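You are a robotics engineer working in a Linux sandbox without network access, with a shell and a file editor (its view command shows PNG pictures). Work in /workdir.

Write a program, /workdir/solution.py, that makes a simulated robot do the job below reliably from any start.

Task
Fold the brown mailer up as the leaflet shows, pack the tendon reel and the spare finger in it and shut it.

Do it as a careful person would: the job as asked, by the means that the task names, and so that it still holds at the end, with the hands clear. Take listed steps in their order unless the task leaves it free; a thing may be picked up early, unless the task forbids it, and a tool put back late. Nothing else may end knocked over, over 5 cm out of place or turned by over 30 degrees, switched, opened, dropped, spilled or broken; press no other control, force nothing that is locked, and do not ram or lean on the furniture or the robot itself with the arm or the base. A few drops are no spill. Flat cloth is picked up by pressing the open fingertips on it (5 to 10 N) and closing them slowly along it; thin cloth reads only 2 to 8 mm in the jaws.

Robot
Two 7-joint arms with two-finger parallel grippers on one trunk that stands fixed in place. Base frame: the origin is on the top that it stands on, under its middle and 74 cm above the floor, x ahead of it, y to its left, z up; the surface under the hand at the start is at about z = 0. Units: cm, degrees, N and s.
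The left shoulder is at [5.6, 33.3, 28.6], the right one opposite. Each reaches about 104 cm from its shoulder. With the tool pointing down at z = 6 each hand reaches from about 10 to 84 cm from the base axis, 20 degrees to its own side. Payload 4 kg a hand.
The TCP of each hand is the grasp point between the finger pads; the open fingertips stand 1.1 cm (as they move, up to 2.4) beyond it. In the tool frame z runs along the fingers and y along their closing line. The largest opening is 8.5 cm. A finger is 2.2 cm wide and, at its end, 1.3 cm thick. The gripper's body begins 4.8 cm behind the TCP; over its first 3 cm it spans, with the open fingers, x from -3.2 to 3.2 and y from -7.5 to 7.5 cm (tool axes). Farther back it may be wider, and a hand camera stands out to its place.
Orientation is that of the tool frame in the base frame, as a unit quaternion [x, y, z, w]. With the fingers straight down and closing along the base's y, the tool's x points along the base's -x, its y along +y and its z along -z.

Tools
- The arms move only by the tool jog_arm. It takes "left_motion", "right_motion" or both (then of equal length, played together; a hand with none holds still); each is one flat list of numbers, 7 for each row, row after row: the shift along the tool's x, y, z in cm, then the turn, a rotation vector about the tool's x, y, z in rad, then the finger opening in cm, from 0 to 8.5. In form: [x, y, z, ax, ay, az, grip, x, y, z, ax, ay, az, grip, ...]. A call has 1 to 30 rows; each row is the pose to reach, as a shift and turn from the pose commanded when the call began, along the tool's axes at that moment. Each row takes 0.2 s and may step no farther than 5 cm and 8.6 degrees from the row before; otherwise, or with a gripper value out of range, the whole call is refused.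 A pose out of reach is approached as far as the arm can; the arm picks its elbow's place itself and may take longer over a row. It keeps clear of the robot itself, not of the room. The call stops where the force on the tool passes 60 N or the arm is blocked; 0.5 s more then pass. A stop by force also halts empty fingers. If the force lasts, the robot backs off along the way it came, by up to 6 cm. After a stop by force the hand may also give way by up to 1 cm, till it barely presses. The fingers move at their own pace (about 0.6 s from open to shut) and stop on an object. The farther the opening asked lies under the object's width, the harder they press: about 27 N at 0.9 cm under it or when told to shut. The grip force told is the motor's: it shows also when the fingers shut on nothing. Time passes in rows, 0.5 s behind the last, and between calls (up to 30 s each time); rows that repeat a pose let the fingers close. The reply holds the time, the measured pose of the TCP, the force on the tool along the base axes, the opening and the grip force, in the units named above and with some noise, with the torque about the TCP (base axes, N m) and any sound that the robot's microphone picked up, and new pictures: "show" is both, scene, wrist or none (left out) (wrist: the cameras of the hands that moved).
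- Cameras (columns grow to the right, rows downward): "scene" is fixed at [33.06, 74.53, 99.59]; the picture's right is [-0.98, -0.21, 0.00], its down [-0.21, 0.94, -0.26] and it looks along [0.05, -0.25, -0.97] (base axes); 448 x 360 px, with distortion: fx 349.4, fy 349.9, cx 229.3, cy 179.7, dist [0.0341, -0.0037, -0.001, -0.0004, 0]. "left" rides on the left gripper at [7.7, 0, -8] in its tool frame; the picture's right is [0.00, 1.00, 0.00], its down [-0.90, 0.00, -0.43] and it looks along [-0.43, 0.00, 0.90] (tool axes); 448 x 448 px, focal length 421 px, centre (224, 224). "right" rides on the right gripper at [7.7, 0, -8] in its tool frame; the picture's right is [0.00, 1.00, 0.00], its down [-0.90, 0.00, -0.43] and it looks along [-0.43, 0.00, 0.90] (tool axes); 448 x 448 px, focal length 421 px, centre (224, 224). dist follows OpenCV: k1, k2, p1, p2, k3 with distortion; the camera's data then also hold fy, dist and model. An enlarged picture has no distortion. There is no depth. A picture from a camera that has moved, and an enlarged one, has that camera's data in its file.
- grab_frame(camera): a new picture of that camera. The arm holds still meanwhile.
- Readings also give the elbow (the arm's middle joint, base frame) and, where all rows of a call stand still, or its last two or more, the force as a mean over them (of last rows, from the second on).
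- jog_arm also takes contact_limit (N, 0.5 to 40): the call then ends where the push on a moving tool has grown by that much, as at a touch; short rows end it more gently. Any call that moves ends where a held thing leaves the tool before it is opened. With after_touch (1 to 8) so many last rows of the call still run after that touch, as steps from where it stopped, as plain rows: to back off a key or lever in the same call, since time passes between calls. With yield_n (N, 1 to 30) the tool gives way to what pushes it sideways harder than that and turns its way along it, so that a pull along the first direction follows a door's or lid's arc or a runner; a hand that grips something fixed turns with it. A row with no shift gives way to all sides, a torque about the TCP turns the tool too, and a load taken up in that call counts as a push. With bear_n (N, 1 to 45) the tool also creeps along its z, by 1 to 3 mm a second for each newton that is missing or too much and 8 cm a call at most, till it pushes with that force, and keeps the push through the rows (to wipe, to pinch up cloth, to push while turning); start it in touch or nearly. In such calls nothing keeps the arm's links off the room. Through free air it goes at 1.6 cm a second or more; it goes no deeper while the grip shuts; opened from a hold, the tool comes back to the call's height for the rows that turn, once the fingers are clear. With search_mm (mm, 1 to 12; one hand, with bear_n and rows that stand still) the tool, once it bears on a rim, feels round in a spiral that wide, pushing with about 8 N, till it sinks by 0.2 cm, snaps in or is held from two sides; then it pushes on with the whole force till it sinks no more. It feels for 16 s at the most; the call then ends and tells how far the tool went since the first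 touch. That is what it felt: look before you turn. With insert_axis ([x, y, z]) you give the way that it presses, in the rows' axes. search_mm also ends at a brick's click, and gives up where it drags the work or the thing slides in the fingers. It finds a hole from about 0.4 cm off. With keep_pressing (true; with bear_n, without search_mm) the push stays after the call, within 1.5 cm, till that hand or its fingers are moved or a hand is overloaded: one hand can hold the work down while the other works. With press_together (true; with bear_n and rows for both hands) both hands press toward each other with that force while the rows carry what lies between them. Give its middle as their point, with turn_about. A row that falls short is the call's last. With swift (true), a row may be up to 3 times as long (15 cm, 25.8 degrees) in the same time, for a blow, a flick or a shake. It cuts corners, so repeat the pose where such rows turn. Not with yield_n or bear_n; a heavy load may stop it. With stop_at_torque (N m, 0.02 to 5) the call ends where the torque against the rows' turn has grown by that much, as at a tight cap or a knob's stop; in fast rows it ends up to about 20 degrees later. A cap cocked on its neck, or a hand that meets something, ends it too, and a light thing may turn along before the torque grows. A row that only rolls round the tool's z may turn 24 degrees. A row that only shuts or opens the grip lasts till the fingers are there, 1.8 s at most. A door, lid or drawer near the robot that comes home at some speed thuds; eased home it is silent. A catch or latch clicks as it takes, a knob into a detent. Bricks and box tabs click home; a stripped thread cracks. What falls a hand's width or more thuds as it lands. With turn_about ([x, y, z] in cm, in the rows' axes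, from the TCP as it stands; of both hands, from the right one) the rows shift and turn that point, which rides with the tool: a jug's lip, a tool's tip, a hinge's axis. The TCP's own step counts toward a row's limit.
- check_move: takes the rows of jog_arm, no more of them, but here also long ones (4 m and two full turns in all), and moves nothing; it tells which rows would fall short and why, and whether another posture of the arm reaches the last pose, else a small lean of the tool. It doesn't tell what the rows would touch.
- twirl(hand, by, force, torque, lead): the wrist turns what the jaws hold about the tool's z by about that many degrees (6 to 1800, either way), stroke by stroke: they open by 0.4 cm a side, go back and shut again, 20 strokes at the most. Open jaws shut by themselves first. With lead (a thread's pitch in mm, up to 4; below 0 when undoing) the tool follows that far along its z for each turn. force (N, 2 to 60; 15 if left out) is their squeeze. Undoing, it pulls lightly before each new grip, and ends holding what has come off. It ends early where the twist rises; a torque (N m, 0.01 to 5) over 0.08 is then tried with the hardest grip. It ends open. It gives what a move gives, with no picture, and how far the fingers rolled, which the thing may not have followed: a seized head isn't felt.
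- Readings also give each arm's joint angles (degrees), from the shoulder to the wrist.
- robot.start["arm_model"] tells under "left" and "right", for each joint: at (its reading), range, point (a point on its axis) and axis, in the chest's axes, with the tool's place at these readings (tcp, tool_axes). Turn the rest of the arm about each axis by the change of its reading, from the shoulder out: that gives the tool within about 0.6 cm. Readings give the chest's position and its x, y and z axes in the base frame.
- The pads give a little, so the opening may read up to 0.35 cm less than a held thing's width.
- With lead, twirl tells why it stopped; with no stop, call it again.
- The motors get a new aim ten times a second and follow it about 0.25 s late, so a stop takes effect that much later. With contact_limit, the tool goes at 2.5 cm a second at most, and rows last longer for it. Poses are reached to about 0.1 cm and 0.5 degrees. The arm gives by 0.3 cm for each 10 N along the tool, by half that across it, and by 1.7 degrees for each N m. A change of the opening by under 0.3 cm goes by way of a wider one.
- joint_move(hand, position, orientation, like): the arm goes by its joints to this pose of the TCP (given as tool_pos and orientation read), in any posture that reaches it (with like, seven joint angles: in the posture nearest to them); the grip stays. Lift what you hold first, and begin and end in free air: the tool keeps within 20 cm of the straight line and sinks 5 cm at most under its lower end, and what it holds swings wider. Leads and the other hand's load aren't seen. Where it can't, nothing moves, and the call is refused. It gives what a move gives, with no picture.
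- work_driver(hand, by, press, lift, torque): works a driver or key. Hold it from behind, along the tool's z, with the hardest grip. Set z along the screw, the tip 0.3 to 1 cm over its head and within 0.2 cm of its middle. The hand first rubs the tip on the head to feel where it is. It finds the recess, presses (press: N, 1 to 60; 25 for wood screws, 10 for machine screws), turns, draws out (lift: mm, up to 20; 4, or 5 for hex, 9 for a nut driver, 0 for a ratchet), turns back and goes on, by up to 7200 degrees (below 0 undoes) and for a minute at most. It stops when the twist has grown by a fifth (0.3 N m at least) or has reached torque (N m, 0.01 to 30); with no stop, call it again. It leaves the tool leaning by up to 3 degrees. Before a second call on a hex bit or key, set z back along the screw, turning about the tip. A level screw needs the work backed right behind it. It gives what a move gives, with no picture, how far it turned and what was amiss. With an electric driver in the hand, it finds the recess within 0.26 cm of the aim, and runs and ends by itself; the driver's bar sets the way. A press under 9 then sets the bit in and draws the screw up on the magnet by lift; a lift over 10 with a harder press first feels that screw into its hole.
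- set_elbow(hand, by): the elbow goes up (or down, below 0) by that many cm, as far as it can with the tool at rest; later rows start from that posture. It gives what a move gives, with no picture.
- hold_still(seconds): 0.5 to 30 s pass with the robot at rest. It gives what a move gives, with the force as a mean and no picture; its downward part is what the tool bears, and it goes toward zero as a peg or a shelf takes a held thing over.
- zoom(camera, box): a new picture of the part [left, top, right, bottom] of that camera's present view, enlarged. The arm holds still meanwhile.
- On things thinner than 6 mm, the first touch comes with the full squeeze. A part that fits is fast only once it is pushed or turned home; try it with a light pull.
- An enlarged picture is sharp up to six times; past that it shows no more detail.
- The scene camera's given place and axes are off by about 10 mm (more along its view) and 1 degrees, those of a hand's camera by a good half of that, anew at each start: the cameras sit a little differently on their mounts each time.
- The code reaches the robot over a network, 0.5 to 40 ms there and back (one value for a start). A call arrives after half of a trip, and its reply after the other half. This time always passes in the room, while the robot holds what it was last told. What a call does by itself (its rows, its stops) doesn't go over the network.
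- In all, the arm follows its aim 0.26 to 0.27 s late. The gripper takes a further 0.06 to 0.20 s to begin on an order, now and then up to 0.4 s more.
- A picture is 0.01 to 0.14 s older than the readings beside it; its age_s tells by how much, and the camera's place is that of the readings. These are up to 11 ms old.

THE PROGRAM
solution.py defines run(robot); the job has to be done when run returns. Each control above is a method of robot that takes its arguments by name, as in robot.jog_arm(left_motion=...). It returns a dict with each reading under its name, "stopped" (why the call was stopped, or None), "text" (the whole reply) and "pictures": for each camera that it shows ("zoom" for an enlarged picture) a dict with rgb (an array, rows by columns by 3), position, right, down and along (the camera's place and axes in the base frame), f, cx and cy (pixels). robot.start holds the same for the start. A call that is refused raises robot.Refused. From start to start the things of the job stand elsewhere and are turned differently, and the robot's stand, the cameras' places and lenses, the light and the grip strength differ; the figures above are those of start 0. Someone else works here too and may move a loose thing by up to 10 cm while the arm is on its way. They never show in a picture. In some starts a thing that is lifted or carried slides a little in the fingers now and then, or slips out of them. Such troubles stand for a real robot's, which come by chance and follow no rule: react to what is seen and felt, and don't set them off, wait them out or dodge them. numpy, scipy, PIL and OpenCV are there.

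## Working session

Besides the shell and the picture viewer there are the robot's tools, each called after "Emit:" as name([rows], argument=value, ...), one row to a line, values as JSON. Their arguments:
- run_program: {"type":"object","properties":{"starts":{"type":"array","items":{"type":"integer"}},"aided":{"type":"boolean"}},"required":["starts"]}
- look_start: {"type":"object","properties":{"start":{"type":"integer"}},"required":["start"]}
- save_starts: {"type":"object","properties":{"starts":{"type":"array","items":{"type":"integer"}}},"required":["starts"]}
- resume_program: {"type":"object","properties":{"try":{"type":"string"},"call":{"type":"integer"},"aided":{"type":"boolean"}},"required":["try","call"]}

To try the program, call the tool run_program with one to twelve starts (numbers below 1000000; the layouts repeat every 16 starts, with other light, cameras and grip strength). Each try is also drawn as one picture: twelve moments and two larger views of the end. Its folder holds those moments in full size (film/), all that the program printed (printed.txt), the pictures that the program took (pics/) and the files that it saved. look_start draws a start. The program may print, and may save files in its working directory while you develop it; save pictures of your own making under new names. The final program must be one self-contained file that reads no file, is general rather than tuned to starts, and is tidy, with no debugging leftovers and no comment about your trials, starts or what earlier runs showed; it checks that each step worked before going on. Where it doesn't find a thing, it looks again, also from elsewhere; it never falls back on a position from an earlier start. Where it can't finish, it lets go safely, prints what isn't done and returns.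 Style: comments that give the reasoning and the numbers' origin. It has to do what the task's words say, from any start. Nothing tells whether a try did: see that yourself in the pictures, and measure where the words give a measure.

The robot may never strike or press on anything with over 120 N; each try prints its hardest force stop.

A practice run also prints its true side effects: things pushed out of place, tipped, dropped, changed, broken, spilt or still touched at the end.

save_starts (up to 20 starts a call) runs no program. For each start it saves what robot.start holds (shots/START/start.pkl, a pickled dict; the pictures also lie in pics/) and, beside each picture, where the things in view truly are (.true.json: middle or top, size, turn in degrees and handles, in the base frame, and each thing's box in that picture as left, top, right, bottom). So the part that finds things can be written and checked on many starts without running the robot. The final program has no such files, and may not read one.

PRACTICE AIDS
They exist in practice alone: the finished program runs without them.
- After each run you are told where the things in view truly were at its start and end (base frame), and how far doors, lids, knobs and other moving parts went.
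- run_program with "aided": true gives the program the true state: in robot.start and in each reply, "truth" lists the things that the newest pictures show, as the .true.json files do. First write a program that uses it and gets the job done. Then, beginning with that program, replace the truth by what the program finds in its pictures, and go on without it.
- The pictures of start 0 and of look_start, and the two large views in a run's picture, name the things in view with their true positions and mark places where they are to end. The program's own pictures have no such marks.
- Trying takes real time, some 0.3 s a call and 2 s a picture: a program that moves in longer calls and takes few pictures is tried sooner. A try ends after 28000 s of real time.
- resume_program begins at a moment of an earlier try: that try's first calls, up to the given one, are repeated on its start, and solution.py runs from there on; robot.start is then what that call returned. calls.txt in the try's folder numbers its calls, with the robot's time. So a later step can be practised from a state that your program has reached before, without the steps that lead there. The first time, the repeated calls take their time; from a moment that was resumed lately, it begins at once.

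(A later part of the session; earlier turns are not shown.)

```bash
cd /workdir && cat src/a_core.py src/d_arms.py
```

```text
"""Fold the brown mailer as its leaflet shows, pack the reel and the spare finger, and shut it.

One hand holds the card while the other bends one crease at a time.  Every bend is a stroke
written in the mailer's own frame; a small planner picks the hand, its lean and the hold, and
slides the card to a better place on the table when nothing fits where it lies.
Units: cm, degrees, N, s.
"""
import contextlib
import functools
import itertools
import time
from collections import namedtuple

import cv2
import numpy as np
from scipy import ndimage, sparse, spatial
from scipy.sparse.csgraph import dijkstra
from scipy.spatial.transform import Rotation

X, Y, Z = SAME = np.eye(3)
HANDS = ('left', 'right')
OTHER = {'left': 'right', 'right': 'left'}
SIGN = {'left': -1, 'right': 1}          # of the mailer's sides, along its own X


class Trouble(Exception):
    """A step cannot be done or did not work."""


class Stuck(Trouble):
    """An arm cannot go on the way it was sent, though nothing has been touched."""


# ---------------------------------------------------------------------------- small geometry

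def norm(v):
    return np.sqrt(np.einsum('...i,...i', v, v))


def unit(v):
    return np.asarray(v, float) / norm(v)[..., None]


@functools.lru_cache(maxsize=256)
def _cross_matrices(*axis):
    x, y, z = unit(axis)
    cross = np.array([[0, -z, y], [z, 0, -x], [-y, x, 0]])
    return cross, cross @ cross


def rot(axis, degrees):
    """Rotation matrices about one axis; degrees may be an array."""
    cross, square = _cross_matrices(*axis)
    a = np.radians(degrees)[..., None, None]
    return SAME + np.sin(a) * cross + (1 - np.cos(a)) * square


def apply(R, v):
    return np.einsum('...ij,...j->...i', R, v)


def rotvec(R):
    return Rotation.from_matrix(R).as_rotvec()


def wrap(degrees):
    return (np.asarray(degrees) + 180) % 360 - 180


def heading(v):
    return np.degrees(np.arctan2(v[..., 1], v[..., 0]))


def ramp(x, start, end):
    """0 before start, 1 after end, linear between."""
    return float(np.clip((x - start) / (end - start), 0, 1))


def in_batches(function, rows, size=2000):
    """A function of very many rows, without taking much memory."""
    return np.concatenate([function(rows[k:k + size]) for k in range(0, max(len(rows), 1), size)])


def upright(yaw):
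    """The tool pointing straight down, its x (the camera's side) towards this heading."""
    return rot(Z, yaw) @ np.diag([1., -1., -1.])


def leaned(R, towards, degrees):
    """The tool R with its wrist leaned towards a level direction."""
    return rot((-towards[1], towards[0], 0), degrees) @ R


def lean_of(R):
    return np.degrees(np.arccos(np.clip(-R[..., 2, 2], -1, 1)))


def to_world(site, points):
    """Mailer frame to base frame; a site is the mailer's (x, y, yaw)."""
    (x, y, yaw), (u, v, w) = (np.moveaxis(np.asarray(part, float), -1, 0) for part in (site, points))
    cos, sin = np.cos(np.radians(yaw)), np.sin(np.radians(yaw))
    return np.stack(np.broadcast_arrays(x + cos * u - sin * v, y + sin * u + cos * v, w), -1)


# ---------------------------------------------------------------------------- the card
# Mailer frame: origin under the middle of the base, +Y towards the lid, +X to its right.
# The outline and the creases were measured in rectified close-ups of the flat blank.

CARD = 0.24                               # thickness; the creases lie at half of it
HALF_X, HALF_Y, HEIGHT = 8.7, 5.1, 6.05   # creases round the base, and the walls' height
LID, TUCK, WING_X, EAR_X = 10.0, 5.5, 7.75, 8.4
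SIDE_END = 21.25                          # free edge of an inner wall in the flat blank
Panel = namedtuple('Panel', 'parent crease out outline')   # out: from the crease, when flat


def _panels():
    def both(half):
        return np.array(half + [(-x, y) for x, y in half[::-1]])

    panels = {
        'base': Panel(None, -5.1, -Y, both([(8.7, -5.1), (8.7, 5.1)])),    # it can rock on its back crease
        'front wall': Panel('base', 5.1, -Y, both([(8.4, -11.15), (8.4, -5.1)])),
        'back wall': Panel('base', 5.1, Y, both([(8.4, 5.1), (8.4, 11.15)])),
        'lid': Panel('back wall', 11.15, Y, both([(7.75, 11.15), (7.75, 21.15)])),
        'tuck flap': Panel('lid', 21.15, Y, both([(7.3, 21.15), (7.3, 24.4), (6.65, 26.0), (5.0, 26.65)])),
    }
    ear = np.array([(8.4, 5.4), (13.15, 5.4), (13.15, 9.4), (10.7, 10.9), (8.4, 11.0)])
    wing = np.array([(7.75, 11.4), (8.6, 11.5), (10.7, 12.9), (13.0, 15.6), (13.0, 18.8), (7.75, 20.6)])
    for side, s in SIGN.items():
        for name, parent, crease, outline in (
                ('front ear', 'front wall', EAR_X, ear * [1, -1]),
                ('back ear', 'back wall', EAR_X, ear),
                ('lid wing', 'lid', WING_X, wing),
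                ('outer wall', 'base', 8.7, [(8.7, -5.2), (14.75, -5.2), (14.75, 5.2), (8.7, 5.2)]),
                ('wall top', f'{side} outer wall', 14.75, [(14.75, -4.9), (15.35, -4.9), (15.35, 4.9), (14.75, 4.9)]),
                ('inner wall', f'{side} wall top', 15.35, [(15.35, -4.85), (21.25, -4.65), (21.25, 4.65), (15.35, 4.85)])):
            panels[f'{side} {name}'] = Panel(parent, crease, s * X, np.array(outline) * [s, 1])
    return panels


PANELS = _panels()


def along_outline(outline, spacing):
    """Points round a closed polygon, about so far apart."""
    ends = np.roll(outline, -1, 0)
    return np.concatenate([np.linspace(a, b, int(np.ceil(norm(b - a) / spacing)), endpoint=False)
                           for a, b in zip(outline, ends)])


def within(outline, points, margin=0.):
    contour = outline.astype('f4')
    return np.array([cv2.pointPolygonTest(contour, (float(x), float(y)), True) > margin for x, y in points], bool)


def spread_over(outline):
    """Rim and face of a panel as points, closer together than the hand's thinnest link (1.3)."""
    low, high = outline.min(0), outline.max(0)
    grid = np.mgrid[low[0]:high[0]:1.1, low[1]:high[1]:1.1].reshape(2, -1).T
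    return np.concatenate([along_outline(outline, 0.8), grid[within(outline, grid, 0.4)]])


DOTS = {name: spread_over(panel.outline) for name, panel in PANELS.items()}


def _lineage(name):
    return (*_lineage(PANELS[name].parent), name) if name else ()


LINEAGE = {name: _lineage(name) for name in PANELS}              # the creases between the table and a panel


def family(names):
    """These panels and all that hang on them."""
    return [name for name in PANELS if set(LINEAGE[name]) & set(names)]


@functools.lru_cache(maxsize=4096)
def _placement(name, *angles):
    if name is None:
        return SAME, np.zeros(3)
    parent, crease, out, _ = PANELS[name]
    (R, t), turn = _placement(parent, *angles[:-1]), rot((out[1], -out[0], 0), angles[-1])
    pivot = out * crease + Z * CARD / 2
    return R @ turn, R @ (pivot - turn @ pivot) + t


def placement(name, folds):
    """(R, t) that take a panel from the flat blank to where these fold angles put it."""
    return _placement(name, *(float(folds.get(crease, 0)) for crease in LINEAGE[name]))


def on_panel(name, flat, folds, level=CARD / 2):
    """Where points of the flat blank are; level 0 is the outer face and CARD the inner one."""
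    R, t = placement(name, folds)
    flat = np.asarray(flat, float)
    return flat @ R[:, :2].T + R[:, 2] * level + t


def thinned(points, spacing):
    return points[np.unique((points / spacing).round(), axis=0, return_index=True)[1]]


def raised_dots(folds, names=PANELS):
    """Points of the card that stand above the table, in the mailer frame."""
    dots = np.concatenate([on_panel(name, DOTS[name], folds) for name in names])
    return np.concatenate([dots[dots[:, 2] > 0.5], [[0, 0, -99]]])


# ---------------------------------------------------------------------------- hand and arm
# Sizes in the tool frame, from side views of the gripper and from touching the table with it.

PAD_X, PAD_Y = 1.1, 0.72                  # half width and thickness of a fingertip
OPEN = 8.5
Pose = namedtuple('Pose', 'p R grip')


def tip_z(grip):
    """How far the fingertips stand beyond the TCP; they swing back as they open."""
    return np.interp(grip, [0, 2, 4, 6, 8.5], [2.4, 2.43, 2.25, 1.87, 1.09])


@functools.lru_cache(maxsize=256)
def hand_boxes(grip):
    """The hand as boxes (x0, x1, |y|0, |y|1, z0, z1); the first two are the finger's end."""
    t, h = tip_z(grip), grip / 2
    return np.array([
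        (-1.1, 1.1, h, h + 0.72, t - 3.7, t),                    # pad
        (-0.8, 0.8, h + 0.6, h + 1.4, t - 3.6, t - 0.55),        # back of the finger
        (-1.95, 1.95, h + 0.1, h + 1.7, t - 4.8, t - 3.3),       # its joint
        (-0.8, 0.8, h + 1.4, h + 3.1, t - 5.7, t - 4.1),         # its lever
        (-1.95, 1.95, h * 0.7, h + 1.3, -6.5, t - 4.6),          # inner link
        (-1.3, 1.3, 6.0, 7.45, -6.5, -2.9),                      # outer link: stays out when shut
        (-1.95, 1.95, -1, 2.8, -6.5, -4.8),                      # palm
        (-1.95, 1.95, -1, 7.0, -9.7, -6.3),
        (-5.3, 0, -1, 1.6, -12.5, -8.3),                         # plug
        (-4.0, 4.0, -1, 4.0, -31, -9.5),                         # body and wrist
        (4.0, 10.6, -1, 1.6, -13, -8.0),                         # hand camera
        (3.0, 8.4, -1, 4.9, -17.5, -13.8)], 'f4')                # the wrist's own camera housing


def hand_gap(pose, dots, parts=slice(None)):
    """Least distance, axis by axis, from some parts of the hand to a set of points; 3 cm at most."""
    q = (pose.R.T @ dots.T - (pose.p @ pose.R)[:, None]).astype('f4')
    q[1] = abs(q[1])
    q = q[:, None, (abs(q[0] - 2.6) < 11) & (q[1] < 10.5) & (q[2] < 5.5)]
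    b = hand_boxes(pose.grip)[parts].T[:, :, None]
    return float(np.maximum(b[0::2] - q, q - b[1::2]).max(0).min(initial=3))


def lowest_link(pose):
    """Height of the hand's lowest point other than the fingers' ends."""
    b = hand_boxes(pose.grip)[2:]
    x, y, z = pose.R[2]
    return pose.p[2] + ((b[:, :2] * x).min(1) - b[:, 3] * abs(y) + (b[:, 4:] * z).min(1)).min()


# The same hand as balls (x, y, z, radius) for the rougher tests against the room and the other arm.
BALLS = np.array([(0, s * y, z, r) for s in (1, -1)
                  for y, z, r in ((0.6, 1.0, 1.3), (1.2, -2.0, 2.2), (6.7, -4.0, 1.5), (5.8, -7.6, 2.4))]
                 + [(0, 0, -7, 3.4), (-0.6, 0, -11.5, 5.0), (8.5, 0, -10.2, 2.6), (6, 2.6, -15.6, 2.9),
                    (6, -2.6, -15.6, 2.9), (0, 0, -18, 4.5), (0, 0, -24.5, 4.9), (0, 0, -31, 6.0)])
BALL_SPREAD = np.zeros(len(BALLS))
BALL_SPREAD[[0, 1, 4, 5]] = 0.5, 0.5, -0.5, -0.5                 # the fingers' balls move with the opening
LINK_RADII = np.array([5.3] * 10)
ARM_RADII = np.concatenate([BALLS[:, 3], LINK_RADII])

# The arm, from robot.start['arm_model']: shoulder, upper arm, forearm, wrist centre to TCP.
SHOULDER = {'left': np.array([6, 33, 28.58]), 'right': np.array([6, -33, 28.58])}
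UPPER_ARM, FOREARM, WRIST = 42.08, 31.43, 30.95


def hand_balls(p, R, grip):
    fixed = (R.reshape(-1, 3) @ BALLS[:, :3].T).reshape(*R.shape[:-1], len(BALLS))
    spread = R[..., 1:2] * np.asarray(grip)[..., None, None] * BALL_SPREAD
    return np.swapaxes(p[..., None] + fixed + spread, -1, -2)


def posture(hand, p, R):
    """Elbow, wrist and ease of the arm with its elbow up, as the robot carries it.

    Ease is the least margin to a joint's limit, in cm or in steps of 3 to 5 degrees; it is
    negative where the pose should not be asked for.
    """
    axis = R[..., 2]
    wrist = p - WRIST * axis
    span = norm(wrist - SHOULDER[hand])
    towards = (wrist - SHOULDER[hand]) / span[..., None]
    level = norm(towards[..., :2]) + 1e-9
    cosine = np.clip((UPPER_ARM ** 2 + span ** 2 - FOREARM ** 2) / (2 * UPPER_ARM * span), -1, 1)
    up = (Z - towards * towards[..., 2:]) / level[..., None]
    elbow = SHOULDER[hand] + UPPER_ARM * (towards * cosine[..., None] + up * np.sqrt(1 - cosine ** 2)[..., None])
    fore = np.einsum('...i,...ij->...j', unit(wrist - elbow), R)     # the forearm in tool axes
    bend = np.degrees(np.arccos(np.clip(fore[..., 2], -1, 1)))       # joint 6
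    roll = heading(fore)                                             # joint 7
    sideways = (towards[..., 0] * axis[..., 1] - towards[..., 1] * axis[..., 0]) / level
    under = (unit(wrist - elbow) * up).sum(-1) * (axis * towards).sum(-1) \
        - (unit(wrist - elbow) * towards).sum(-1) * (axis * up).sum(-1)
    twist = np.degrees(np.arctan2(abs(sideways), under))             # joint 5
    ease = np.minimum.reduce([71.5 - span, span - 25.5, span * level - 12,
                              (113 - bend) / 3, (bend - 14) / 3, (160 - abs(roll)) / 4, (110 - twist) / 5,
                              (165 - abs(heading(towards))) / 5])
    return elbow, wrist, ease


def arm_balls(hand, p, R, grip, elbow=None):
    """Centres of the balls of hand, forearm and upper arm (ARM_RADII), and the arm's ease."""
    usual, wrist, ease = posture(hand, p, R)
    elbow = (usual if elbow is None else elbow)[..., None, :]
    fore = elbow + (wrist[..., None, :] - elbow) * np.linspace(0, 0.8, 5)[:, None]
    upper = SHOULDER[hand] + (elbow - SHOULDER[hand]) * np.linspace(0.17, 0.83, 5)[:, None]
    return np.concatenate([hand_balls(p, R, grip), fore, upper], -2), ease


def balls_gap(a, a_radii, b, b_radii):
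    """Least gap between two sets of balls; leading axes broadcast."""
    squared = (a ** 2).sum(-1)[..., :, None] + (b ** 2).sum(-1)[..., None, :] - 2 * a @ np.swapaxes(b, -1, -2)
    return (np.sqrt(np.maximum(squared, 0)) - a_radii[:, None] - b_radii).min((-1, -2))


# ---------------------------------------------------------------------------- driving the arms

class Arms:
    """The robot's controls in terms of poses in the base frame."""

    def __init__(self, robot, room):
        self.robot, self.room, self.reading, self.clicks = robot, room, robot.start, 0
        self.read_at = time.process_time()
        self.aim = {hand: self.pose(hand) for hand in HANDS}     # what each hand was last told
        self.pressing = None                                      # (hand, force) while one holds the card down
        self.loads = {}                                           # of a hand that carries: balls (x, y, z, radius) in its frame

    def pose(self, hand):
        return Pose(np.array(self.reading[f'{hand}_tool_pos'], float),
                    Rotation.from_quat(self.reading[f'{hand}_orientation']).as_matrix(),
                    float(np.clip(self.reading[f'{hand}_grip_width'], 0, OPEN)))

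    def force(self, hand):
        return np.array(self.reading.get(f'{hand}_mean force', self.reading[f'{hand}_wrist_force']), float)

    def torque(self, hand):
        """About the TCP, in N cm."""
        return np.array(self.reading[f'{hand}_wrist_torque'], float) * 100

    def balls(self, hand):
        return arm_balls(hand, *self.pose(hand), np.array(self.reading[f'{hand}_elbow'], float))[0]

    def call(self, control, **arguments):
        try:
            reading = getattr(self.robot, control)(**arguments)
        except self.robot.Refused as refusal:
            raise Trouble(f'{control} was refused: {refusal}') from refusal
        self.clicks, self.read_at = self.clicks + ('click' in reading['text']), time.process_time()
        if 'left_tool_pos' in reading:
            self.reading = reading
        return reading

    def refresh(self):
        """The world goes on during a long search: take a new reading now and then."""
        if time.process_time() > self.read_at + 12:
            self.call('hold_still', seconds=0.5)

    def settle(self, hand, turn=False):
        """Count from where the hand is.  After a stop the robot does so too, also for its turn."""
        pose, aim = self.pose(hand), self.aim[hand]
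        self.aim[hand] = Pose(pose.p, pose.R if turn else aim.R, aim.grip)

    def move(self, hand, poses, stride=4.6, swing=8.2, **options):
        """Run through these poses, a row each or more if far apart.  Returns why it stopped."""
        if self.pressing and self.pressing[0] == hand:
            self.pressing = None
        while poses:
            origin, rows = self.aim[hand], []
            for pose in poses:
                last = rows[-1] if rows else origin
                turn = rotvec(last.R.T @ pose.R)
                count = int(max(norm(pose.p - last.p) / stride, np.degrees(norm(turn)) / swing)) + 1
                rows += [Pose(last.p + (pose.p - last.p) * share, last.R @ Rotation.from_rotvec(turn * share).as_matrix(), pose.grip)
                         for share in np.arange(1, count + 1) / count]
            batch = list(itertools.takewhile(lambda row: norm(rotvec(origin.R.T @ row.R)) < 2.6, rows[:30]))
            if self.safe_rows(hand, batch) < len(batch):
                self.raise_elbow(hand, 3)
                batch = batch[:self.safe_rows(hand, batch)]
                if not batch:
                    raise Stuck(f'the {hand} elbow has no room')
            motion = [float(value) for row in batch
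                      for value in (*(row.p - origin.p) @ origin.R, *rotvec(origin.R.T @ row.R), row.grip)]
            reading = self.call('jog_arm', **{f'{hand}_motion': motion}, **options)
            self.aim[hand], poses, stopped = batch[-1], rows[len(batch):], reading['stopped']
            if 'out of reach' in reading['text'] and norm(self.pose(hand).p - batch[-1].p) > 0.5:
                stopped = stopped or 'out of reach'
            if stopped:
                self.settle(hand, True)
                if 'held thing left' not in stopped or hand in self.loads:
                    return stopped
                # Also told when fingertips merely come off the card: go on from the nearest row.
                poses = rows[np.argmin([norm(row.p - self.aim[hand].p) for row in batch]):]
                if self.pressing:
                    self.settle(self.pressing[0], True)
                    self.keep_pressing(*self.pressing)
            elif 'bear_n' in options:
                # The robot has crept on by itself, and its aim lies ahead by what the arm gives.
                way = origin.R @ options['insert_axis']
                give = options['bear_n'] * (0.015 + 0.015 * (way @ origin.R[:, 2]) ** 2)
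                crept = way * ((self.pose(hand).p - batch[-1].p) @ way + give)
                self.aim[hand], *poses = [row._replace(p=row.p + crept) for row in [batch[-1]] + poses]
        return None

    def elbows(self, hand, rows):
        """Where the elbow will be at these rows: the robot turns its joints by the least that makes each step."""
        model, angles, elbows = self.robot.start['arm_model'][hand], np.array(self.reading[f'{hand}_joint angles'], float), []
        for row, share in itertools.product(rows, (0.5, 1)):
            R, shift, axes, points = np.eye(3), SHOULDER[hand] * Z, [], []
            for axis, point, change in zip(model['axis'], model['point'], angles - model['at']):
                axes.append(R @ axis)
                points.append(R @ point + shift)
                turn = rot(axes[-1], change)
                R, shift = turn @ R, turn @ (shift - points[-1]) + points[-1]
            p, tool = R @ model['tcp'] + shift, R @ np.transpose(model['tool_axes'])
            jacobian = np.hstack([np.cross(axes, p - points), axes]).T
            step = np.linalg.pinv(jacobian) @ np.r_[row.p - p, rotvec(row.R @ tool.T)] * share
            elbows.append(points[3] + step[:3] @ np.cross(axes[:3], points[3] - points[:3]))
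            angles += np.degrees(step)
        return np.array(elbows[1::2])

    def safe_rows(self, hand, rows):
        """That way the elbow drifts to the side, while the plans count on its being up.

        How many of the rows keep it clear of the room, and within a hand's length of up?
        """
        poses, elbows = stacked(rows), self.elbows(hand, rows)
        planned, real = (self.room.arm_gap(arm_balls(hand, *poses, these)[0], len(BALLS)) for these in (None, elbows))
        now = self.room.arm_gap(self.balls(hand), len(BALLS))
        near = norm(elbows - posture(hand, poses.p, poses.R)[0]) < max(self.drift(hand) + 4, 14)
        near[:3] = True
        return np.logical_and.accumulate(near & (real > np.clip(np.minimum(planned - 2, now - 0.3), min(now - 0.3, 0.1), 2.5))).sum()

    def drift(self, hand):
        return norm(posture(hand, *self.pose(hand)[:2])[0] - self.reading[f'{hand}_elbow'])

    def is_wound_up(self, hand):
        """Joints 1 and 3 can get half a turn round together.  The arm looks the same, but they are next to their ends."""
        return abs(self.reading[f'{hand}_joint angles'][2]) > 100

    def unwind(self, hand):
        """With the upper arm upright the two joints are in line, and turn back without moving anything else."""
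        angles = list(self.reading[f'{hand}_joint angles'])
        if abs(angles[1]) < 12:
            self.call('joint_move', hand=hand, position=self.reading[f'{hand}_tool_pos'],
                      orientation=self.reading[f'{hand}_orientation'], like=[float(wrap(angles[0] - angles[2])), 0, 0, *angles[3:]])
            self.settle(hand, True)

    def raise_elbow(self, hand, tolerance):
        """One call takes back about half of the drift."""
        for _ in range(3):
            if self.drift(hand) > tolerance:
                self.call('set_elbow', hand=hand, by=10)

    def shift(self, hand, by, **options):
        return self.move(hand, [self.aim[hand]._replace(p=self.aim[hand].p + by)], **options)

    def grip(self, hand, opening):
        self.move(hand, [self.aim[hand]._replace(grip=opening)] * 5)

    def touch(self, hand, by, force, stride=0.2):
        """Go slowly until something is felt."""
        return self.shift(hand, by, stride=stride, contact_limit=force) is not None

    def bear(self, hand, poses, force, way=-Z, **options):
        """Run through poses while the robot keeps up a push."""
        return self.move(hand, poses, bear_n=force, insert_axis=(way @ self.aim[hand].R).tolist(), **options)

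    def keep_pressing(self, hand, force, pose=None):
        self.bear(hand, [pose or self.aim[hand]] * (4 if pose else 8), force, keep_pressing=True)
        self.pressing = hand, force
```

```bash
cd /workdir && cat src/c_plan.py
```

```text
# ---------------------------------------------------------------------------- the room

Thing = namedtuple('Thing', 'site size')           # lying on the table: (x, y, yaw) and its box


def to_local(site, points):
    return (np.asarray(points, float) - [site[0], site[1], 0]) @ rot(Z, site[2])


class Table(namedtuple('Table', 'yaw low high')):
    """Its extent along its own axes; its +Y is towards the wall."""

    def depth(self, points):
        """How far inside its edge."""
        q = to_local((0, 0, self.yaw), points)[..., :2]
        return np.minimum(q - self.low, self.high - q).min(-1)


def box_distance(points, low, high):
    beyond = np.maximum(np.subtract(low, points), points - high)
    return norm(np.maximum(beyond, 0)) + np.minimum(beyond.max(-1), 0)


def rod_distance(points, a, b, radius):
    a, b = np.array(a, float), np.array(b, float)
    along = np.clip((points - a) @ (b - a) / ((b - a) @ (b - a)), 0, 1)
    return norm(points - a - along[..., None] * (b - a)) - radius


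class Room:
    """Distance to everything that must not be touched, kept on a grid."""
    CORNER, CELL, SHAPE = (-66, -105, 0), 1.5, (112, 141, 56)

    def __init__(self, table=None, leaflet=None):
        self.table, self.leaflet = table, leaflet
        slabs = [self.distances(self.cells(slice(k, k + 8))) for k in range(0, self.SHAPE[0], 8)]
        self.trunk, self.own, self.furniture = (np.concatenate(parts, dtype='f4') for parts in zip(*slabs))
        self.set_things([])

    def cells(self, along_x=slice(None), along_z=slice(None)):
        x, y, z = (corner + self.CELL * np.arange(size) for corner, size in zip(self.CORNER, self.SHAPE))
        return np.stack(np.meshgrid(x[along_x], y, z[along_z], indexing='ij'), -1)

    def level_cells(self):
        return self.cells(along_z=slice(1))[:, :, 0]

    def distances(self, p):
        """To the trunk, to the trunk and the arms' columns, and to the furniture."""
        table, leaflet = self.table, self.leaflet
        columns = [rod_distance(p, shoulder - 40 * Z, shoulder, 4.7) for shoulder in SHOULDER.values()]
        trunk = [np.maximum(norm(p[..., :2]) - 5.2, p[..., 2] - 4),               # its foot,
                 np.maximum(norm(p[..., :2] + (1.5, 0)) - 4.6, p[..., 2] - 9),    # its neck,
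                 box_distance(p, (-12, -3, 8), (8, 3, 13)),                       # its bracket
                 rod_distance(p, (-1, 0, 10), (-22, 0, 75), 3.5)]                 # and its pole
        around = [np.full(p.shape[:-1], 99.)]
        if leaflet is not None:                                                   # an easel leaning back
            q = to_local(leaflet, p)
            around.append(np.maximum(box_distance(q, (-21.3, -9.8, -9), (21.3, 300, 27)),
                                     -(q[..., 1] + 9.8) * 0.87 + q[..., 2] * 0.49))
        if table is not None:
            # The wall is behind the table.  At either end, a counter of the usual size (90 cm high,
            # 62 deep) may stand against that wall, with jars on it a hand's length from its edge.
            q = to_local((0, 0, table.yaw), p) - [0, table.high[1], 0]
            q[..., 0] = np.maximum(q[..., 0] - table.high[0], table.low[0] - q[..., 0])
            around += [-q[..., 1], box_distance(q, (2.5, -63, -9), (300, 99, 16.5)), box_distance(q, (14, -60, -9), (300, 99, 38))]
        return [np.minimum.reduce(parts) for parts in (trunk, trunk + columns, around)]

    def set_floor(self, seen):
        """Beyond the table's edge the card may only go where the floor was seen: elsewhere another table may abut."""
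        self.floor = seen
        barred = ndimage.binary_opening(~seen & (self.table.depth(self.level_cells()) < -3), np.ones((3, 3)))
        gaps = ndimage.distance_transform_edt(~barred) - ndimage.distance_transform_edt(barred)
        self.beyond = np.repeat(self.CELL * gaps[..., None], self.SHAPE[2], -1).astype('f4')

    def set_things(self, things):
        self.around = self.furniture.copy()
        for thing in things:
            q = to_local(thing.site, self.cells(along_z=slice(12)))
            half = np.array(thing.size) / 2
            near = box_distance(q, -half * [1, 1, 9], half * [1, 1, 2])
            self.around[:, :, :12] = np.minimum(self.around[:, :, :12], near)
        self.grid = np.minimum(self.own, self.around)

    def gap(self, points, grid=None):
        """Interpolated between the cells; OpenCV does that for two axes many times faster than SciPy."""
        x, y, z = (np.clip((np.asarray(points)[..., k].astype('f4').ravel() - self.CORNER[k]) / self.CELL, 0, size - 1.05)
                   for k, size in enumerate(self.SHAPE))
        sheet, width = (self.grid if grid is None else grid).reshape(-1, self.SHAPE[2]), min(len(x), 4096)
        if not width:
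            return np.zeros(np.shape(points)[:-1])
        columns, rows = (np.resize(part, (-(-len(x) // width), width)) for part in (z, y + np.floor(x) * self.SHAPE[1]))
        near, far = (cv2.remap(sheet[skip:], columns, rows, cv2.INTER_LINEAR).ravel()[:len(x)] for skip in (0, self.SHAPE[1]))
        return (near + (far - near) * (x - np.floor(x))).reshape(np.shape(points)[:-1])

    def arm_gap(self, balls, first=0, grid=None):
        """The two balls next to the shoulder are left out: they always overlap its own column."""
        keep = np.r_[first:len(BALLS) + 5, -3:0]
        return (self.gap(balls[..., keep, :], grid) - ARM_RADII[keep]).min(-1)


# ---------------------------------------------------------------------------- choosing strokes and sites

def placed(sites, poses):
    """Poses of the mailer frame in the base frame; arrays of sites and of poses broadcast."""
    sites = np.asarray(sites, float)
    turn = rot(Z, sites[..., 2])
    return Pose(apply(turn, poses.p) + sites * [1, 1, 0], turn @ poses.R, poses.grip)


def shifted(poses, by):
    return [pose._replace(p=pose.p + by) for pose in poses]


def picked(poses, *index):
    return Pose(*(part[index] for part in poses))


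def comfort(room, hand, poses, spare=1.):
    """Least margin of each pose, to the joints' limits and (less some cm to spare) to the room."""
    ease = posture(hand, poses.p, poses.R)[2]
    fine = ease > 0
    balls = arm_balls(hand, poses.p[fine], poses.R[fine], np.broadcast_to(poses.grip, ease.shape)[fine])[0]
    ease[fine] = np.minimum(ease[fine], room.arm_gap(balls) - spare)
    return ease


def margins(room, step, sites, worker, wanted=0.):
    """Margins of a step's strokes and of its holds at each site; over 3 cm is as good as any.

    Whatever has fallen below the wanted margin is not looked at any further.
    """
    strokes = np.tile(np.minimum(3 * step.stroke_room, step.limit[worker]), (len(sites), 1))
    # The flap itself needs room to swing, also beside the trunk and the arms' columns.
    strokes = np.minimum(strokes, room.gap(to_world(sites[:, None], step.swing), room.own).min(1, keepdims=True) - 0.2)
    for key in range(step.keys.p.shape[1]):
        i, j = np.nonzero(strokes > wanted)
        strokes[i, j] = np.minimum(strokes[i, j], comfort(room, worker, placed(sites[i], picked(step.keys, j, key))))
    if step.kind == 'wall':                                       # it begins at table height: best not at the table's edge
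        beside = placed(sites[:, None], picked(step.keys, slice(None), 1))
        support = room.table.depth(beside.p + beside.R[..., 2] * 2.4)
        strokes = np.minimum(strokes, 0.4 + np.maximum(abs(support + 1) - 2.2, 0))
    if not step.may_hold:
        return strokes, np.full((len(sites), 1), 3.)
    holds = np.minimum(3 * step.hold_room, 3) * ((strokes > wanted) @ (2 * step.apart > wanted))
    for poses in (step.hovers, step.hold_poses):
        i, j = np.nonzero(holds > wanted)
        poses = placed(sites[i], picked(poses, j))
        holds[i, j] = np.minimum(holds[i, j], comfort(room, OTHER[worker], poses))
    pressing = np.array([hold.kind in ('base', 'flap') for hold in step.holds])[j]
    holds[i, j] = np.minimum(holds[i, j], np.where(pressing, room.table.depth(poses.p + poses.R[..., 2] * 2) - 4.5, 3))
    return strokes, holds


def best_margin(room, step, sites, wanted):
    """For each site, the margin of the step's best pair of stroke and hold."""
    best = np.full(len(sites), -9.)
    for worker, k in itertools.product(HANDS, range(0, len(sites), 300)):
        strokes, holds = margins(room, step.prepare(), sites[k:k + 300], worker, wanted)
        for i in np.nonzero((strokes.max(1) > wanted) & (holds.max(1) > wanted))[0]:
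            best[k + i] = max(best[k + i], np.minimum(np.minimum(strokes[i, :, None], holds[i]), 2 * step.apart).max())
    return best


Plan = namedtuple('Plan', 'margin worker number stroke hold')


def plans(room, step, site, held=None):
    """The ways to do a step where the mailer lies, best first; `held` is the (hand, hold) in use."""
    @functools.cache
    def working(worker, i):
        poses = placed(site, stacked(step.strokes[i]))
        return comfort(room, worker, poses).min(), arm_balls(worker, *poses)[0][::4]

    options = []
    for worker in HANDS:
        (strokes,), (holds,) = margins(room, step.prepare(), site[None], worker)
        for i in np.nonzero(strokes > 0)[0]:
            strokes[i] = min(strokes[i], working(worker, i)[0])
        pairs = np.minimum(np.minimum(strokes[:, None], holds), 2 * step.apart)
        merit = pairs + 0.15 * (strokes[:, None] + holds + np.minimum(step.apart, 4)) - step.twist / 60
        merit -= 0.03 * lean_of(step.keys.R[:, 2, None])          # upright is surer
        for hand, number in step.tried:                           # what has failed is likely to fail again
            merit -= (hand == worker) * (0.3 + (np.arange(len(strokes))[:, None] == number))
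        if step.may_hold:
            merit -= 0.01 * lean_of(step.hold_poses.R)
            merit += [held is not None and held[0] != worker and held[1] is hold for hold in step.holds]
        options += [(-merit[i, j], pairs[i, j], worker, i, j) for i, j in zip(*np.nonzero(pairs > 0))]
    for _, margin, worker, i, j in sorted(options)[:200]:
        if step.may_hold:
            one, other = working(worker, i)[1], arm_balls(OTHER[worker], *placed(site, step.holds[j].pose))[0]
            links = slice(len(BALLS), None)
            if min(balls_gap(one, ARM_RADII, other[links], LINK_RADII).min(),
                   balls_gap(one[:, links], LINK_RADII, other, ARM_RADII).min()) < 2.5:
                continue
        yield Plan(margin, worker, i, step.strokes[i], step.holds[j])


class Slides:
    """All the sites that the card can be slid to without brushing anything, and the ways there."""
    CELL, TURN = 1.0, 5

    def __init__(self, room, site, folds, tight=False):
        self.room, reach = room, 47 if tight else 32
        rim = np.concatenate([on_panel(name, along_outline(panel.outline, 3), folds) for name, panel in PANELS.items()])
        self.rim = thinned(rim, 1.5)
        steps = np.arange(-reach, reach + 1) * self.CELL
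        # A flat blank can only be drawn along under the fingertips, which does not turn it.
        turns = np.arange(0, 360, self.TURN) if 'front wall' in folds else [0]
        self.sites = site + np.stack(np.meshgrid(steps, steps, turns, indexing='ij'), -1)
        self.start, self.pinched = np.array(site, float), 'front wall' in folds
        dots, unheld = raised_dots(folds), raised_dots(folds, set(PANELS) - {'front wall'})
        self.holds = [hold for hold in HOLDS if hold.kind in (('pinch',) if self.pinched else ('base', 'flap'))
                      and min(hand_gap(hold.pose._replace(grip=hold.hover.grip), dots, slice(2, None)),
                              hand_gap(hold.pose, unheld), hand_gap(hold.hover, dots)) > 0.4]
        # A flat flap fits under an arm's column, but is only taken there if it starts there or room is tight.
        # Under the trunk it only goes if it starts there.
        flat = self.rim[:, 2] < 0.5
        under_trunk, under_own = (flat.any() and self.clearance(self.start, grid, self.rim[flat]) < 0.15 for grid in (room.trunk, room.own))
        parts = ((room.around, self.rim), (room.beyond, self.rim[self.rim[:, 2] < 3]), (room.own, self.rim[~flat]),
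                 (room.trunk if tight or under_own else room.own, self.rim[flat & ~(under_trunk & tight)]))
        self.tests = [(grid, rim, self.clearance(self.start, grid, rim) - 0.15) for grid, rim in parts if len(rim)]
        free = np.stack([self.is_clear(layer) for layer in np.moveaxis(self.sites, 2, 0)], -1)
        regions = ndimage.label(np.tile(free, 3), np.ones((3, 3, 3)))[0]      # three times round, as yaws wrap
        free = (regions == regions[reach, reach, len(turns)]).reshape(*free.shape[:2], 3, -1).any(2) & free
        free[free] = in_batches(self.can_hold, self.sites[free], 8000)
        index = np.arange(free.size, dtype='i4').reshape(free.shape)
        links = []
        for move in itertools.product((-1, 0, 1), repeat=3):
            if move > (0, 0, 0) and abs(move[2]) < len(turns):
                neighbour = np.roll(index, move, (0, 1, 2))
                both = free & free.flat[neighbour]
                both[[0, -1]] = both[:, [0, -1]] = False
                cost = norm(np.multiply(move, (self.CELL, self.CELL, self.TURN * 0.2)))
                links.append((index[both], neighbour[both], np.full(both.sum(), cost, 'f4')))
        a, b, cost = map(np.concatenate, zip(*links))
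        self.cost, self.previous = dijkstra(sparse.csr_matrix((cost, (a, b)), shape=(free.size,) * 2), False,
                                            index[reach, reach, 0], return_predecessors=True)
        self.coarse = (index[2::3, 2::3, ::2] if len(turns) > 1 else index[::2, ::2]).ravel()
        self.sites = self.sites.reshape(-1, 3)

    def clearance(self, sites, grid=None, rim=None):
        rim = self.rim if rim is None else rim
        return in_batches(lambda part: self.room.gap(to_world(part[:, None], rim), grid).min(-1), np.reshape(sites, (-1, 3)))

    def is_clear(self, sites):
        """A card that starts close to something may take a while to get clear."""
        corners = to_world(sites[..., None, :], np.pad(PANELS['base'].outline, ((0, 0), (0, 1))))
        support = self.room.table.depth(corners)
        away = norm((sites - self.start)[..., :2]) + abs(wrap((sites - self.start)[..., 2])) * 0.2
        free = (support.mean(-1) > 4) | (away < 6)
        for grid, rim, at_start in self.tests:
            free[free] = self.clearance(sites[free], grid, rim) > np.minimum(at_start + 0.08 * away[free], 1.2)
        return free

    def hold_margin(self, hand, hold, sites):
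        poses = placed(sites, hold.pose._replace(grip=np.full(len(sites), hold.pose.grip)))
        support = 9 if self.pinched else self.room.table.depth(poses.p + poses.R[..., 2] * 2) - 4.5
        return np.minimum(comfort(self.room, hand, poses), support)

    def can_hold(self, sites):
        found = site_distance(sites, self.start) < 0.1
        for hold, hand in itertools.product(sorted(self.holds, key=lambda hold: hold.pose.R[2, 2]), HANDS):
            if not found.all():
                found[~found] = self.hold_margin(hand, hold, sites[~found]) > 0.8
        return found

    def route(self, goal):
        """Sites along the way to one of self.sites, with the grid's stairs cut off."""
        cells = [goal]
        while self.previous[cells[-1]] >= 0:
            cells.append(self.previous[cells[-1]])
        sites = self.sites[cells[::-1]]
        sites[:, 2] = np.unwrap(sites[:, 2], period=360)
        route, k = [sites[0]], 0
        while k < len(sites) - 1:
            for j in range(len(sites) - 1, k, -1):
                line = np.linspace(sites[k], sites[j], j - k + 1)[1:]
                if j == k + 1 or (self.is_clear(line).all() and self.can_hold(line).all()):
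                    break
            route += list(np.linspace(sites[k], sites[j], 3 * (j - k) + 1)[1:])
            k = j
        return np.array(route)


def site_distance(a, b):
    """Five degrees count as much as a centimetre."""
    change = np.subtract(a, b)
    return np.hypot(norm(change[..., :2]), wrap(change[..., 2]) * 0.2)


def better_site(room, slides, steps, wanted, to_pick=()):
    """The index of the reachable site that suits the longest run of the coming steps, or None.

    The box keeps a hand's width from the points `to_pick`, if it can.
    """
    cells = np.nonzero(np.isfinite(slides.cost))[0]
    cells = cells if len(cells) < 1500 else np.intersect1d(cells, slides.coarse)
    cells = cells[slides.clearance(slides.sites[cells]) > np.clip(slides.clearance(slides.start) - 0.15, 0.5, 1.2)]
    for site in steps[0].barred:
        cells = cells[site_distance(slides.sites[cells], site) > 7]
    for point in to_pick:
        roomy = in_batches(lambda part: norm((to_world(part[:, None], slides.rim) - point)[..., :2]).min(-1), slides.sites[cells]) > 10
        cells = cells[roomy] if roomy.sum() > 50 else cells
    least, runs = np.full(len(cells), 2.), []
    for step in steps:
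        least = np.minimum(least, best_margin(room, step, slides.sites[cells], wanted))
        cells, least = cells[least > wanted], least[least > wanted]
        if not len(cells):
            break
        inland = np.minimum(room.table.depth(slides.sites[cells] * [1, 1, 0]), 10)   # a slip should leave it on the table
        order = np.argsort(slides.cost[cells] * 0.02 - least - 0.08 * inland)
        runs.append(cells[order[:45:3]])
        cells, least = cells[order[:1500]], least[order[:1500]]
    for count in range(len(runs), 0, -1):                         # so far the arms were looked at one by one
        for cell in runs[count - 1]:
            found = (next(plans(room, step, slides.sites[cell]), None) for step in steps[:count])
            if all(plan and plan.margin > wanted for plan in found):
                return cell
    return None


# ---------------------------------------------------------------------------- ways through free air

def polar(hand, pose):
    """A pose as heading and distance from the arm's column, height, lean (2) and roll.

    The roll is counted as the last joint counts it, so that straight lines in these numbers
    never run through that joint's end.
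    """
    offset, axis = pose.p - SHOULDER[hand], pose.R[:, 2]
    lean = lean_of(pose.R) * -axis[:2] / (norm(axis[:2]) + 1e-12)
    straight = leaned(pose.R, lean + 1e-12, -norm(lean))
    elbow, wrist, _ = posture(hand, pose.p, pose.R)
    joint = heading((wrist - elbow) @ pose.R)
    roll = joint + wrap(heading(straight[:, 0]) - heading(offset) - joint)
    return np.array([heading(offset), norm(offset[:2]), pose.p[2], *lean, roll])


def from_polar(hand, rows, grip):
    rows = np.asarray(rows, float)
    p = SHOULDER[hand] * [1, 1, 0] + rot(Z, rows[:, 0])[..., 0] * rows[:, 1:2] + rows[:, 2:3] * Z
    lean = Rotation.from_rotvec(np.radians(np.stack([-rows[:, 4], rows[:, 3], 0 * rows[:, 0]], -1))).as_matrix()
    return Pose(p, lean @ upright(rows[:, 0] + rows[:, 5]), np.full(len(rows), grip))


POLAR_CM = np.array([0.75, 1, 1, 0.5, 0.5, 0.4])                 # what a unit of each is worth as a way


def polar_line(a, b):
    return np.linspace(a, b, int(norm((b - a) * POLAR_CM) / 1.5) + 2)[1:]


def air_route(room, hand, start, goal, other_balls, card_dots, load, over_table, random, until):
    """Poses from start to goal that keep clear of everything, or None.

    Tried in turn: straight, up and over, tucked in, and (until that processor time) two random trees grown
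    towards each other.  `load` are balls (x, y, z, radius) in the tool frame.  Next to its ends a
    way need be no roomier than they are.
    """
    ends = np.array([polar(hand, start), polar(hand, goal)])
    load = np.reshape(load, (-1, 4))

    def gaps(rows):
        poses = from_polar(hand, rows, goal.grip)
        balls, ease = arm_balls(hand, *poses)
        found = [ease + 1.5, room.arm_gap(balls), balls_gap(balls, ARM_RADII, other_balls, ARM_RADII) - 0.5,
                 (balls[..., 2] - ARM_RADII).min(-1) - 0.5, [hand_gap(Pose(*pose), card_dots) for pose in zip(*poses)]]
        if len(load):
            carried = poses.p[:, None] + load[:, :3] @ np.swapaxes(poses.R, -1, -2)
            found += [(room.gap(carried) - load[:, 3]).min(-1), balls_gap(carried, load[:, 3], other_balls, ARM_RADII),
                      balls_gap(carried, load[:, 3], card_dots, np.zeros(len(card_dots)))]
        if over_table:
            found.append(room.table.depth(poses.p) - 2.5)
        return np.transpose(found)

    at_ends = gaps(ends)
    if at_ends[1, 2] < -0.5:                                      # the other arm is where this one is to go
        return None

    def free_run(a, b):
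        """The rows from a towards b, as far as they are free."""
        rows = polar_line(a, b)
        away = norm((rows[:, None] - ends) * POLAR_CM)
        wanted = np.minimum((at_ends + 0.05 * away[..., None]).min(1), 1.6) - 0.15
        return rows[np.logical_and.accumulate((gaps(rows) >= wanted).all(1))]

    def is_free(a, b):
        return len(free_run(a, b)) == len(polar_line(a, b))

    def grown():
        trees = [[[end]] for end in ends]                         # each node is its way from the root
        for k in itertools.takewhile(lambda _: time.process_time() < until, range(300)):
            aim = ends[random.integers(2)] + (random.normal(size=6) * [30, 12, 6, 16, 16, 50] + [0, 0, 14, 0, 0, 0]) * random.random()
            met = []
            for tree in trees[::(-1) ** k]:
                way = min(tree, key=lambda way: norm((way[-1] - aim) * POLAR_CM))
                run = free_run(way[-1], aim)
                if not len(run):
                    break
                tree.append(way + [run[-1]])
                met.append(tree[-1])
                if len(met) == 2 and np.allclose(run[-1], aim):
                    there, back = met[::(-1) ** k]
                    return there + back[-2::-1]
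                aim = run[-1]
        return None

    simple = [ends] + [[ends[0], *(np.r_[end[:2], max(end[2], height), end[3:]] for end in ends), ends[1]]
                       for height in (ends[:, 2].max() + 3, 20, 28, 36)]
    simple += [[ends[0], np.r_[ends[0, :2], 38, ends[0, 3:]], *((end[0], distance, 38, 0, 0, roll) for end in ends),
                np.r_[ends[1, :2], 38, ends[1, 3:]], ends[1]] for distance, roll in ((28, 90), (28, -90), (21, 90), (21, -90))]
    corners = next((way for way in map(np.array, simple) if all(map(is_free, way, way[1:]))), None)
    corners = grown() if corners is None else corners
    if corners is None:
        return None
    rows, k = [], 0
    while k < len(corners) - 1:                                   # leave out the corners that are not needed
        j = next(j for j in range(len(corners) - 1, k, -1) if j == k + 1 or is_free(corners[k], corners[j]))
        rows, k = rows + list(polar_line(corners[k], corners[j])), j
    return [Pose(*pose) for pose in zip(*from_polar(hand, rows, goal.grip))]


def resting_poses(room, hand, near, avoid):
    """High, upright poses for an idle hand that keep clear of these arm balls, nearest first."""
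    now, headings = polar(hand, near), np.arange(-150, 151, 12)
    tucked = from_polar(hand, list(itertools.product(headings, (16, 22, 30), [38], [0], [0], (-90, 0, 90))), near.grip)
    walled = headings[comfort(room, hand, tucked).reshape(len(headings), -1).max(1) < 0]
    headings = [aim for aim in headings if not ((walled - now[0]) * (walled - aim) < 0).any()]
    rows = np.array(list(itertools.product(headings, (30, 38, 46, 54), (27, 34), [0], [0], (-90, 0, 90))))
    poses = from_polar(hand, rows, near.grip)
    balls = arm_balls(hand, *poses)[0]
    margin = np.minimum(comfort(room, hand, poses), balls_gap(balls[:, None], ARM_RADII, avoid, ARM_RADII).min(1) / 2.5)
    cost = norm((rows - now) * POLAR_CM) - 12 * np.minimum(margin, 4) + 25 * (rows[:, 0] * SIGN[hand] > 100)   # beyond the trunk's pole
    return [Pose(*(part[k] for part in poses)) for k in np.argsort(cost) if margin[k] > np.clip(margin.max() - 0.2, 0.3, 1.5)]
```

```bash
cd /workdir && sed -n 274,348p src/g_job.py; awk 'length>130{print FILENAME":"FNR": "length}' src/*.py | wc -l;  awk 'length>140{print FILENAME":"FNR": "length}' src/*.py
```

```text
            poses = placed(sites, Pose(pose.p - (*item.place, OVER_FLOOR), pose.R, np.full(len(sites), min(pose.grip + 3.2, OPEN))))
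            margin = np.min([self.squeeze_room(hand, poses._replace(p=poses.p + Z * up)) for up in (0, 4, 9)], 0)
            for bump in self.bumps:
                margin[(norm(poses.p - bump.p) < 1.5) & (abs(poses.R - bump.R).max((1, 2)) < 0.15)] = -1
            goal, merit = polar(hand, placed(self.site, pose))[5], np.full(len(sites), -99.)
            for k in np.nonzero(margin > 0)[0]:
                above = [picked(poses, k)._replace(p=poses.p[k] + Z * up) for up in (0, 3, 6, 9)]
                margin[k] = min(margin[k], *(2 * hand_gap(pose, card_dots) - 0.8 for pose in above))
                merit[k] = min(margin[k], 2.5) - abs(polar(hand, above[0])[5] - goal) / 200
            found.append((picked(poses, merit.argmax()), margin[merit.argmax()]))
        self.mind(self.lying)
        return found

    def is_holding(self, item, hand):
        return abs(self.arms.pose(hand).grip - item.size[1]) < 0.65

    def pick(self, item, hand, stroke):
        """Look once more from just above, since the item may have been moved; then take it and lift it."""
        arms = self.arms
        for _ in range(5):
            before, [(pose, margin)] = self.lying[item], self.picks(item, hand, [stroke], self.card_dots())
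            if margin < 0 or not self.travel(hand, pose._replace(p=pose.p + Z * 9), then=[pose]):
                raise Trouble(f'the {hand} hand cannot get at the {item.name}')
            site, match = find_item([self.view(hand)], item, self.room.table, before)
            self.note(item, site) if match > 0.7 else self.locate(item)
            [(pose, margin)] = self.picks(item, hand, [stroke], self.card_dots())
            if margin > 0 and norm(pose.p + Z * 9 - arms.pose(hand).p) < 2 and norm(rotvec(pose.R.T @ arms.pose(hand).R)) < 0.2:
                break
        else:
            raise Trouble(f'the {item.name} keeps being moved')
        arms.move(hand, shifted([pose], Z * 9))
        if arms.move(hand, [pose], contact_limit=4):
            self.bumps.append(pose)
            raise Trouble(f'the hand met something on its way down to the {item.name}')
        arms.grip(hand, item.size[1] - SQUEEZE)
        if not self.is_holding(item, hand):
            raise Trouble(f'the jaws missed the {item.name}')
        half = np.array(item.size) / 2
        balls = to_world(self.lying[item], np.linspace(half[1] - half[0], half[0] - half[1], 5)[:, None] * X + half[2] * Z)
        arms.loads[hand] = np.column_stack([(balls - pose.p) @ pose.R, np.full(5, half[1] + 0.4)])
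        self.carried = item, hand, arms.aim[hand]
        self.note(item, None)
        if arms.shift(hand, Z * 4, stride=1) or not self.is_holding(item, hand):
            raise Trouble(f'the {item.name} slipped out')

    def set_down(self, pose):
        """Lower what is carried to a pose, then on until it or the hand touches, and let go."""
        arms, (item, hand, _) = self.arms, self.carried
        if arms.move(hand, [pose._replace(grip=item.size[1] - SQUEEZE)], contact_limit=4) and arms.pose(hand).p[2] > pose.p[2] + 1.2:
            arms.shift(hand, Z * 3)
            raise Trouble(f'the {item.name} met something on its way down')
        if not self.is_holding(item, hand):
            raise Trouble(f'the {item.name} slipped out')
        arms.touch(hand, Z * (pose.p[2] - OVER_FLOOR - 0.2 - arms.pose(hand).p[2]), 1.5)
        arms.loads, self.carried, self.left_at = {}, None, arms.pose(hand).p
        arms.shift(hand, Z * 0.1)
        arms.grip(hand, item.size[1] + 0.8)
        arms.shift(hand, Z * 10, stride=2)

    def nudge(self, item):
        """With the shut fingers, push an item that the jaws cannot get round 4 cm further into the open."""
        site, dots, options = self.lying[item], self.card_dots(), []
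        card = to_world(self.site, np.concatenate([on_panel(name, DOTS[name], self.seen) for name in PANELS]))
        self.mind(set(self.lying) - {item})
        for hand, yaw, camera, lean in itertools.product(HANDS, item.yaws, range(0, 360, 30), (0, 10, 20, 40)):
            way = rot(Z, site[2] + yaw) @ Y
            R, end = leaned(upright(site[2] + yaw + camera), way, lean), site * [1, 1, 0] + way * 4
            path = [Pose(end - way * (item.size[1] / 2 + behind) + Z * height - R[:, 2] * tip_z(0), R, 0)
                    for behind, height in ((6.5, 9), (6.5, 0.9), (PAD_X, 0.9), (2, 9))]
            margin = min(self.squeeze_room(hand, stacked(path)).min(), *(hand_gap(pose, dots) for pose in path))
            openness = min(self.room.gap(end[None] + Z * 8)[0], self.room.table.depth(end) + 2.5, norm((card - end)[:, :2]).min())
            options += [(openness + min(margin, 1), hand, path, end)] * int(margin > 0.3)
        self.mind(self.lying)
        for _, hand, path, end in sorted(options, key=lambda option: -option[0])[:3]:
            if self.travel(hand, path[0], then=path):
33
src/b_strokes.py:339: 167
src/b_strokes.py:455: 149
src/b_strokes.py:560: 150
src/b_strokes.py:563: 146
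src/e_views.py:218: 145
src/e_views.py:220: 148
src/e_views.py:221: 141
src/f_looking.py:51: 146
src/f_looking.py:80: 149
src/g_job.py:372: 162
src/g_job.py:430: 147
src/g_job.py:456: 146
```

```bash
cd /workdir && ./build && rm -rf /tmp/src_081 && cp -r src /tmp/src_081 && ps aux --sort=-rss | head -4 | cut -c1-150
```

```text
USER       PID %CPU %MEM    VSZ   RSS TTY      STAT START   TIME COMMAND
root         1  0.8  0.3  70184 15168 ?        S<Ll Dec21   6:34 /process_api --firecracker-init --addr 0.0.0.0:2024 --max-ws-buffer-size 32768 --bloc
agent     7724  0.0  0.1   7112  4224 ?        R    05:47   0:00 ps aux --sort=-rss
```

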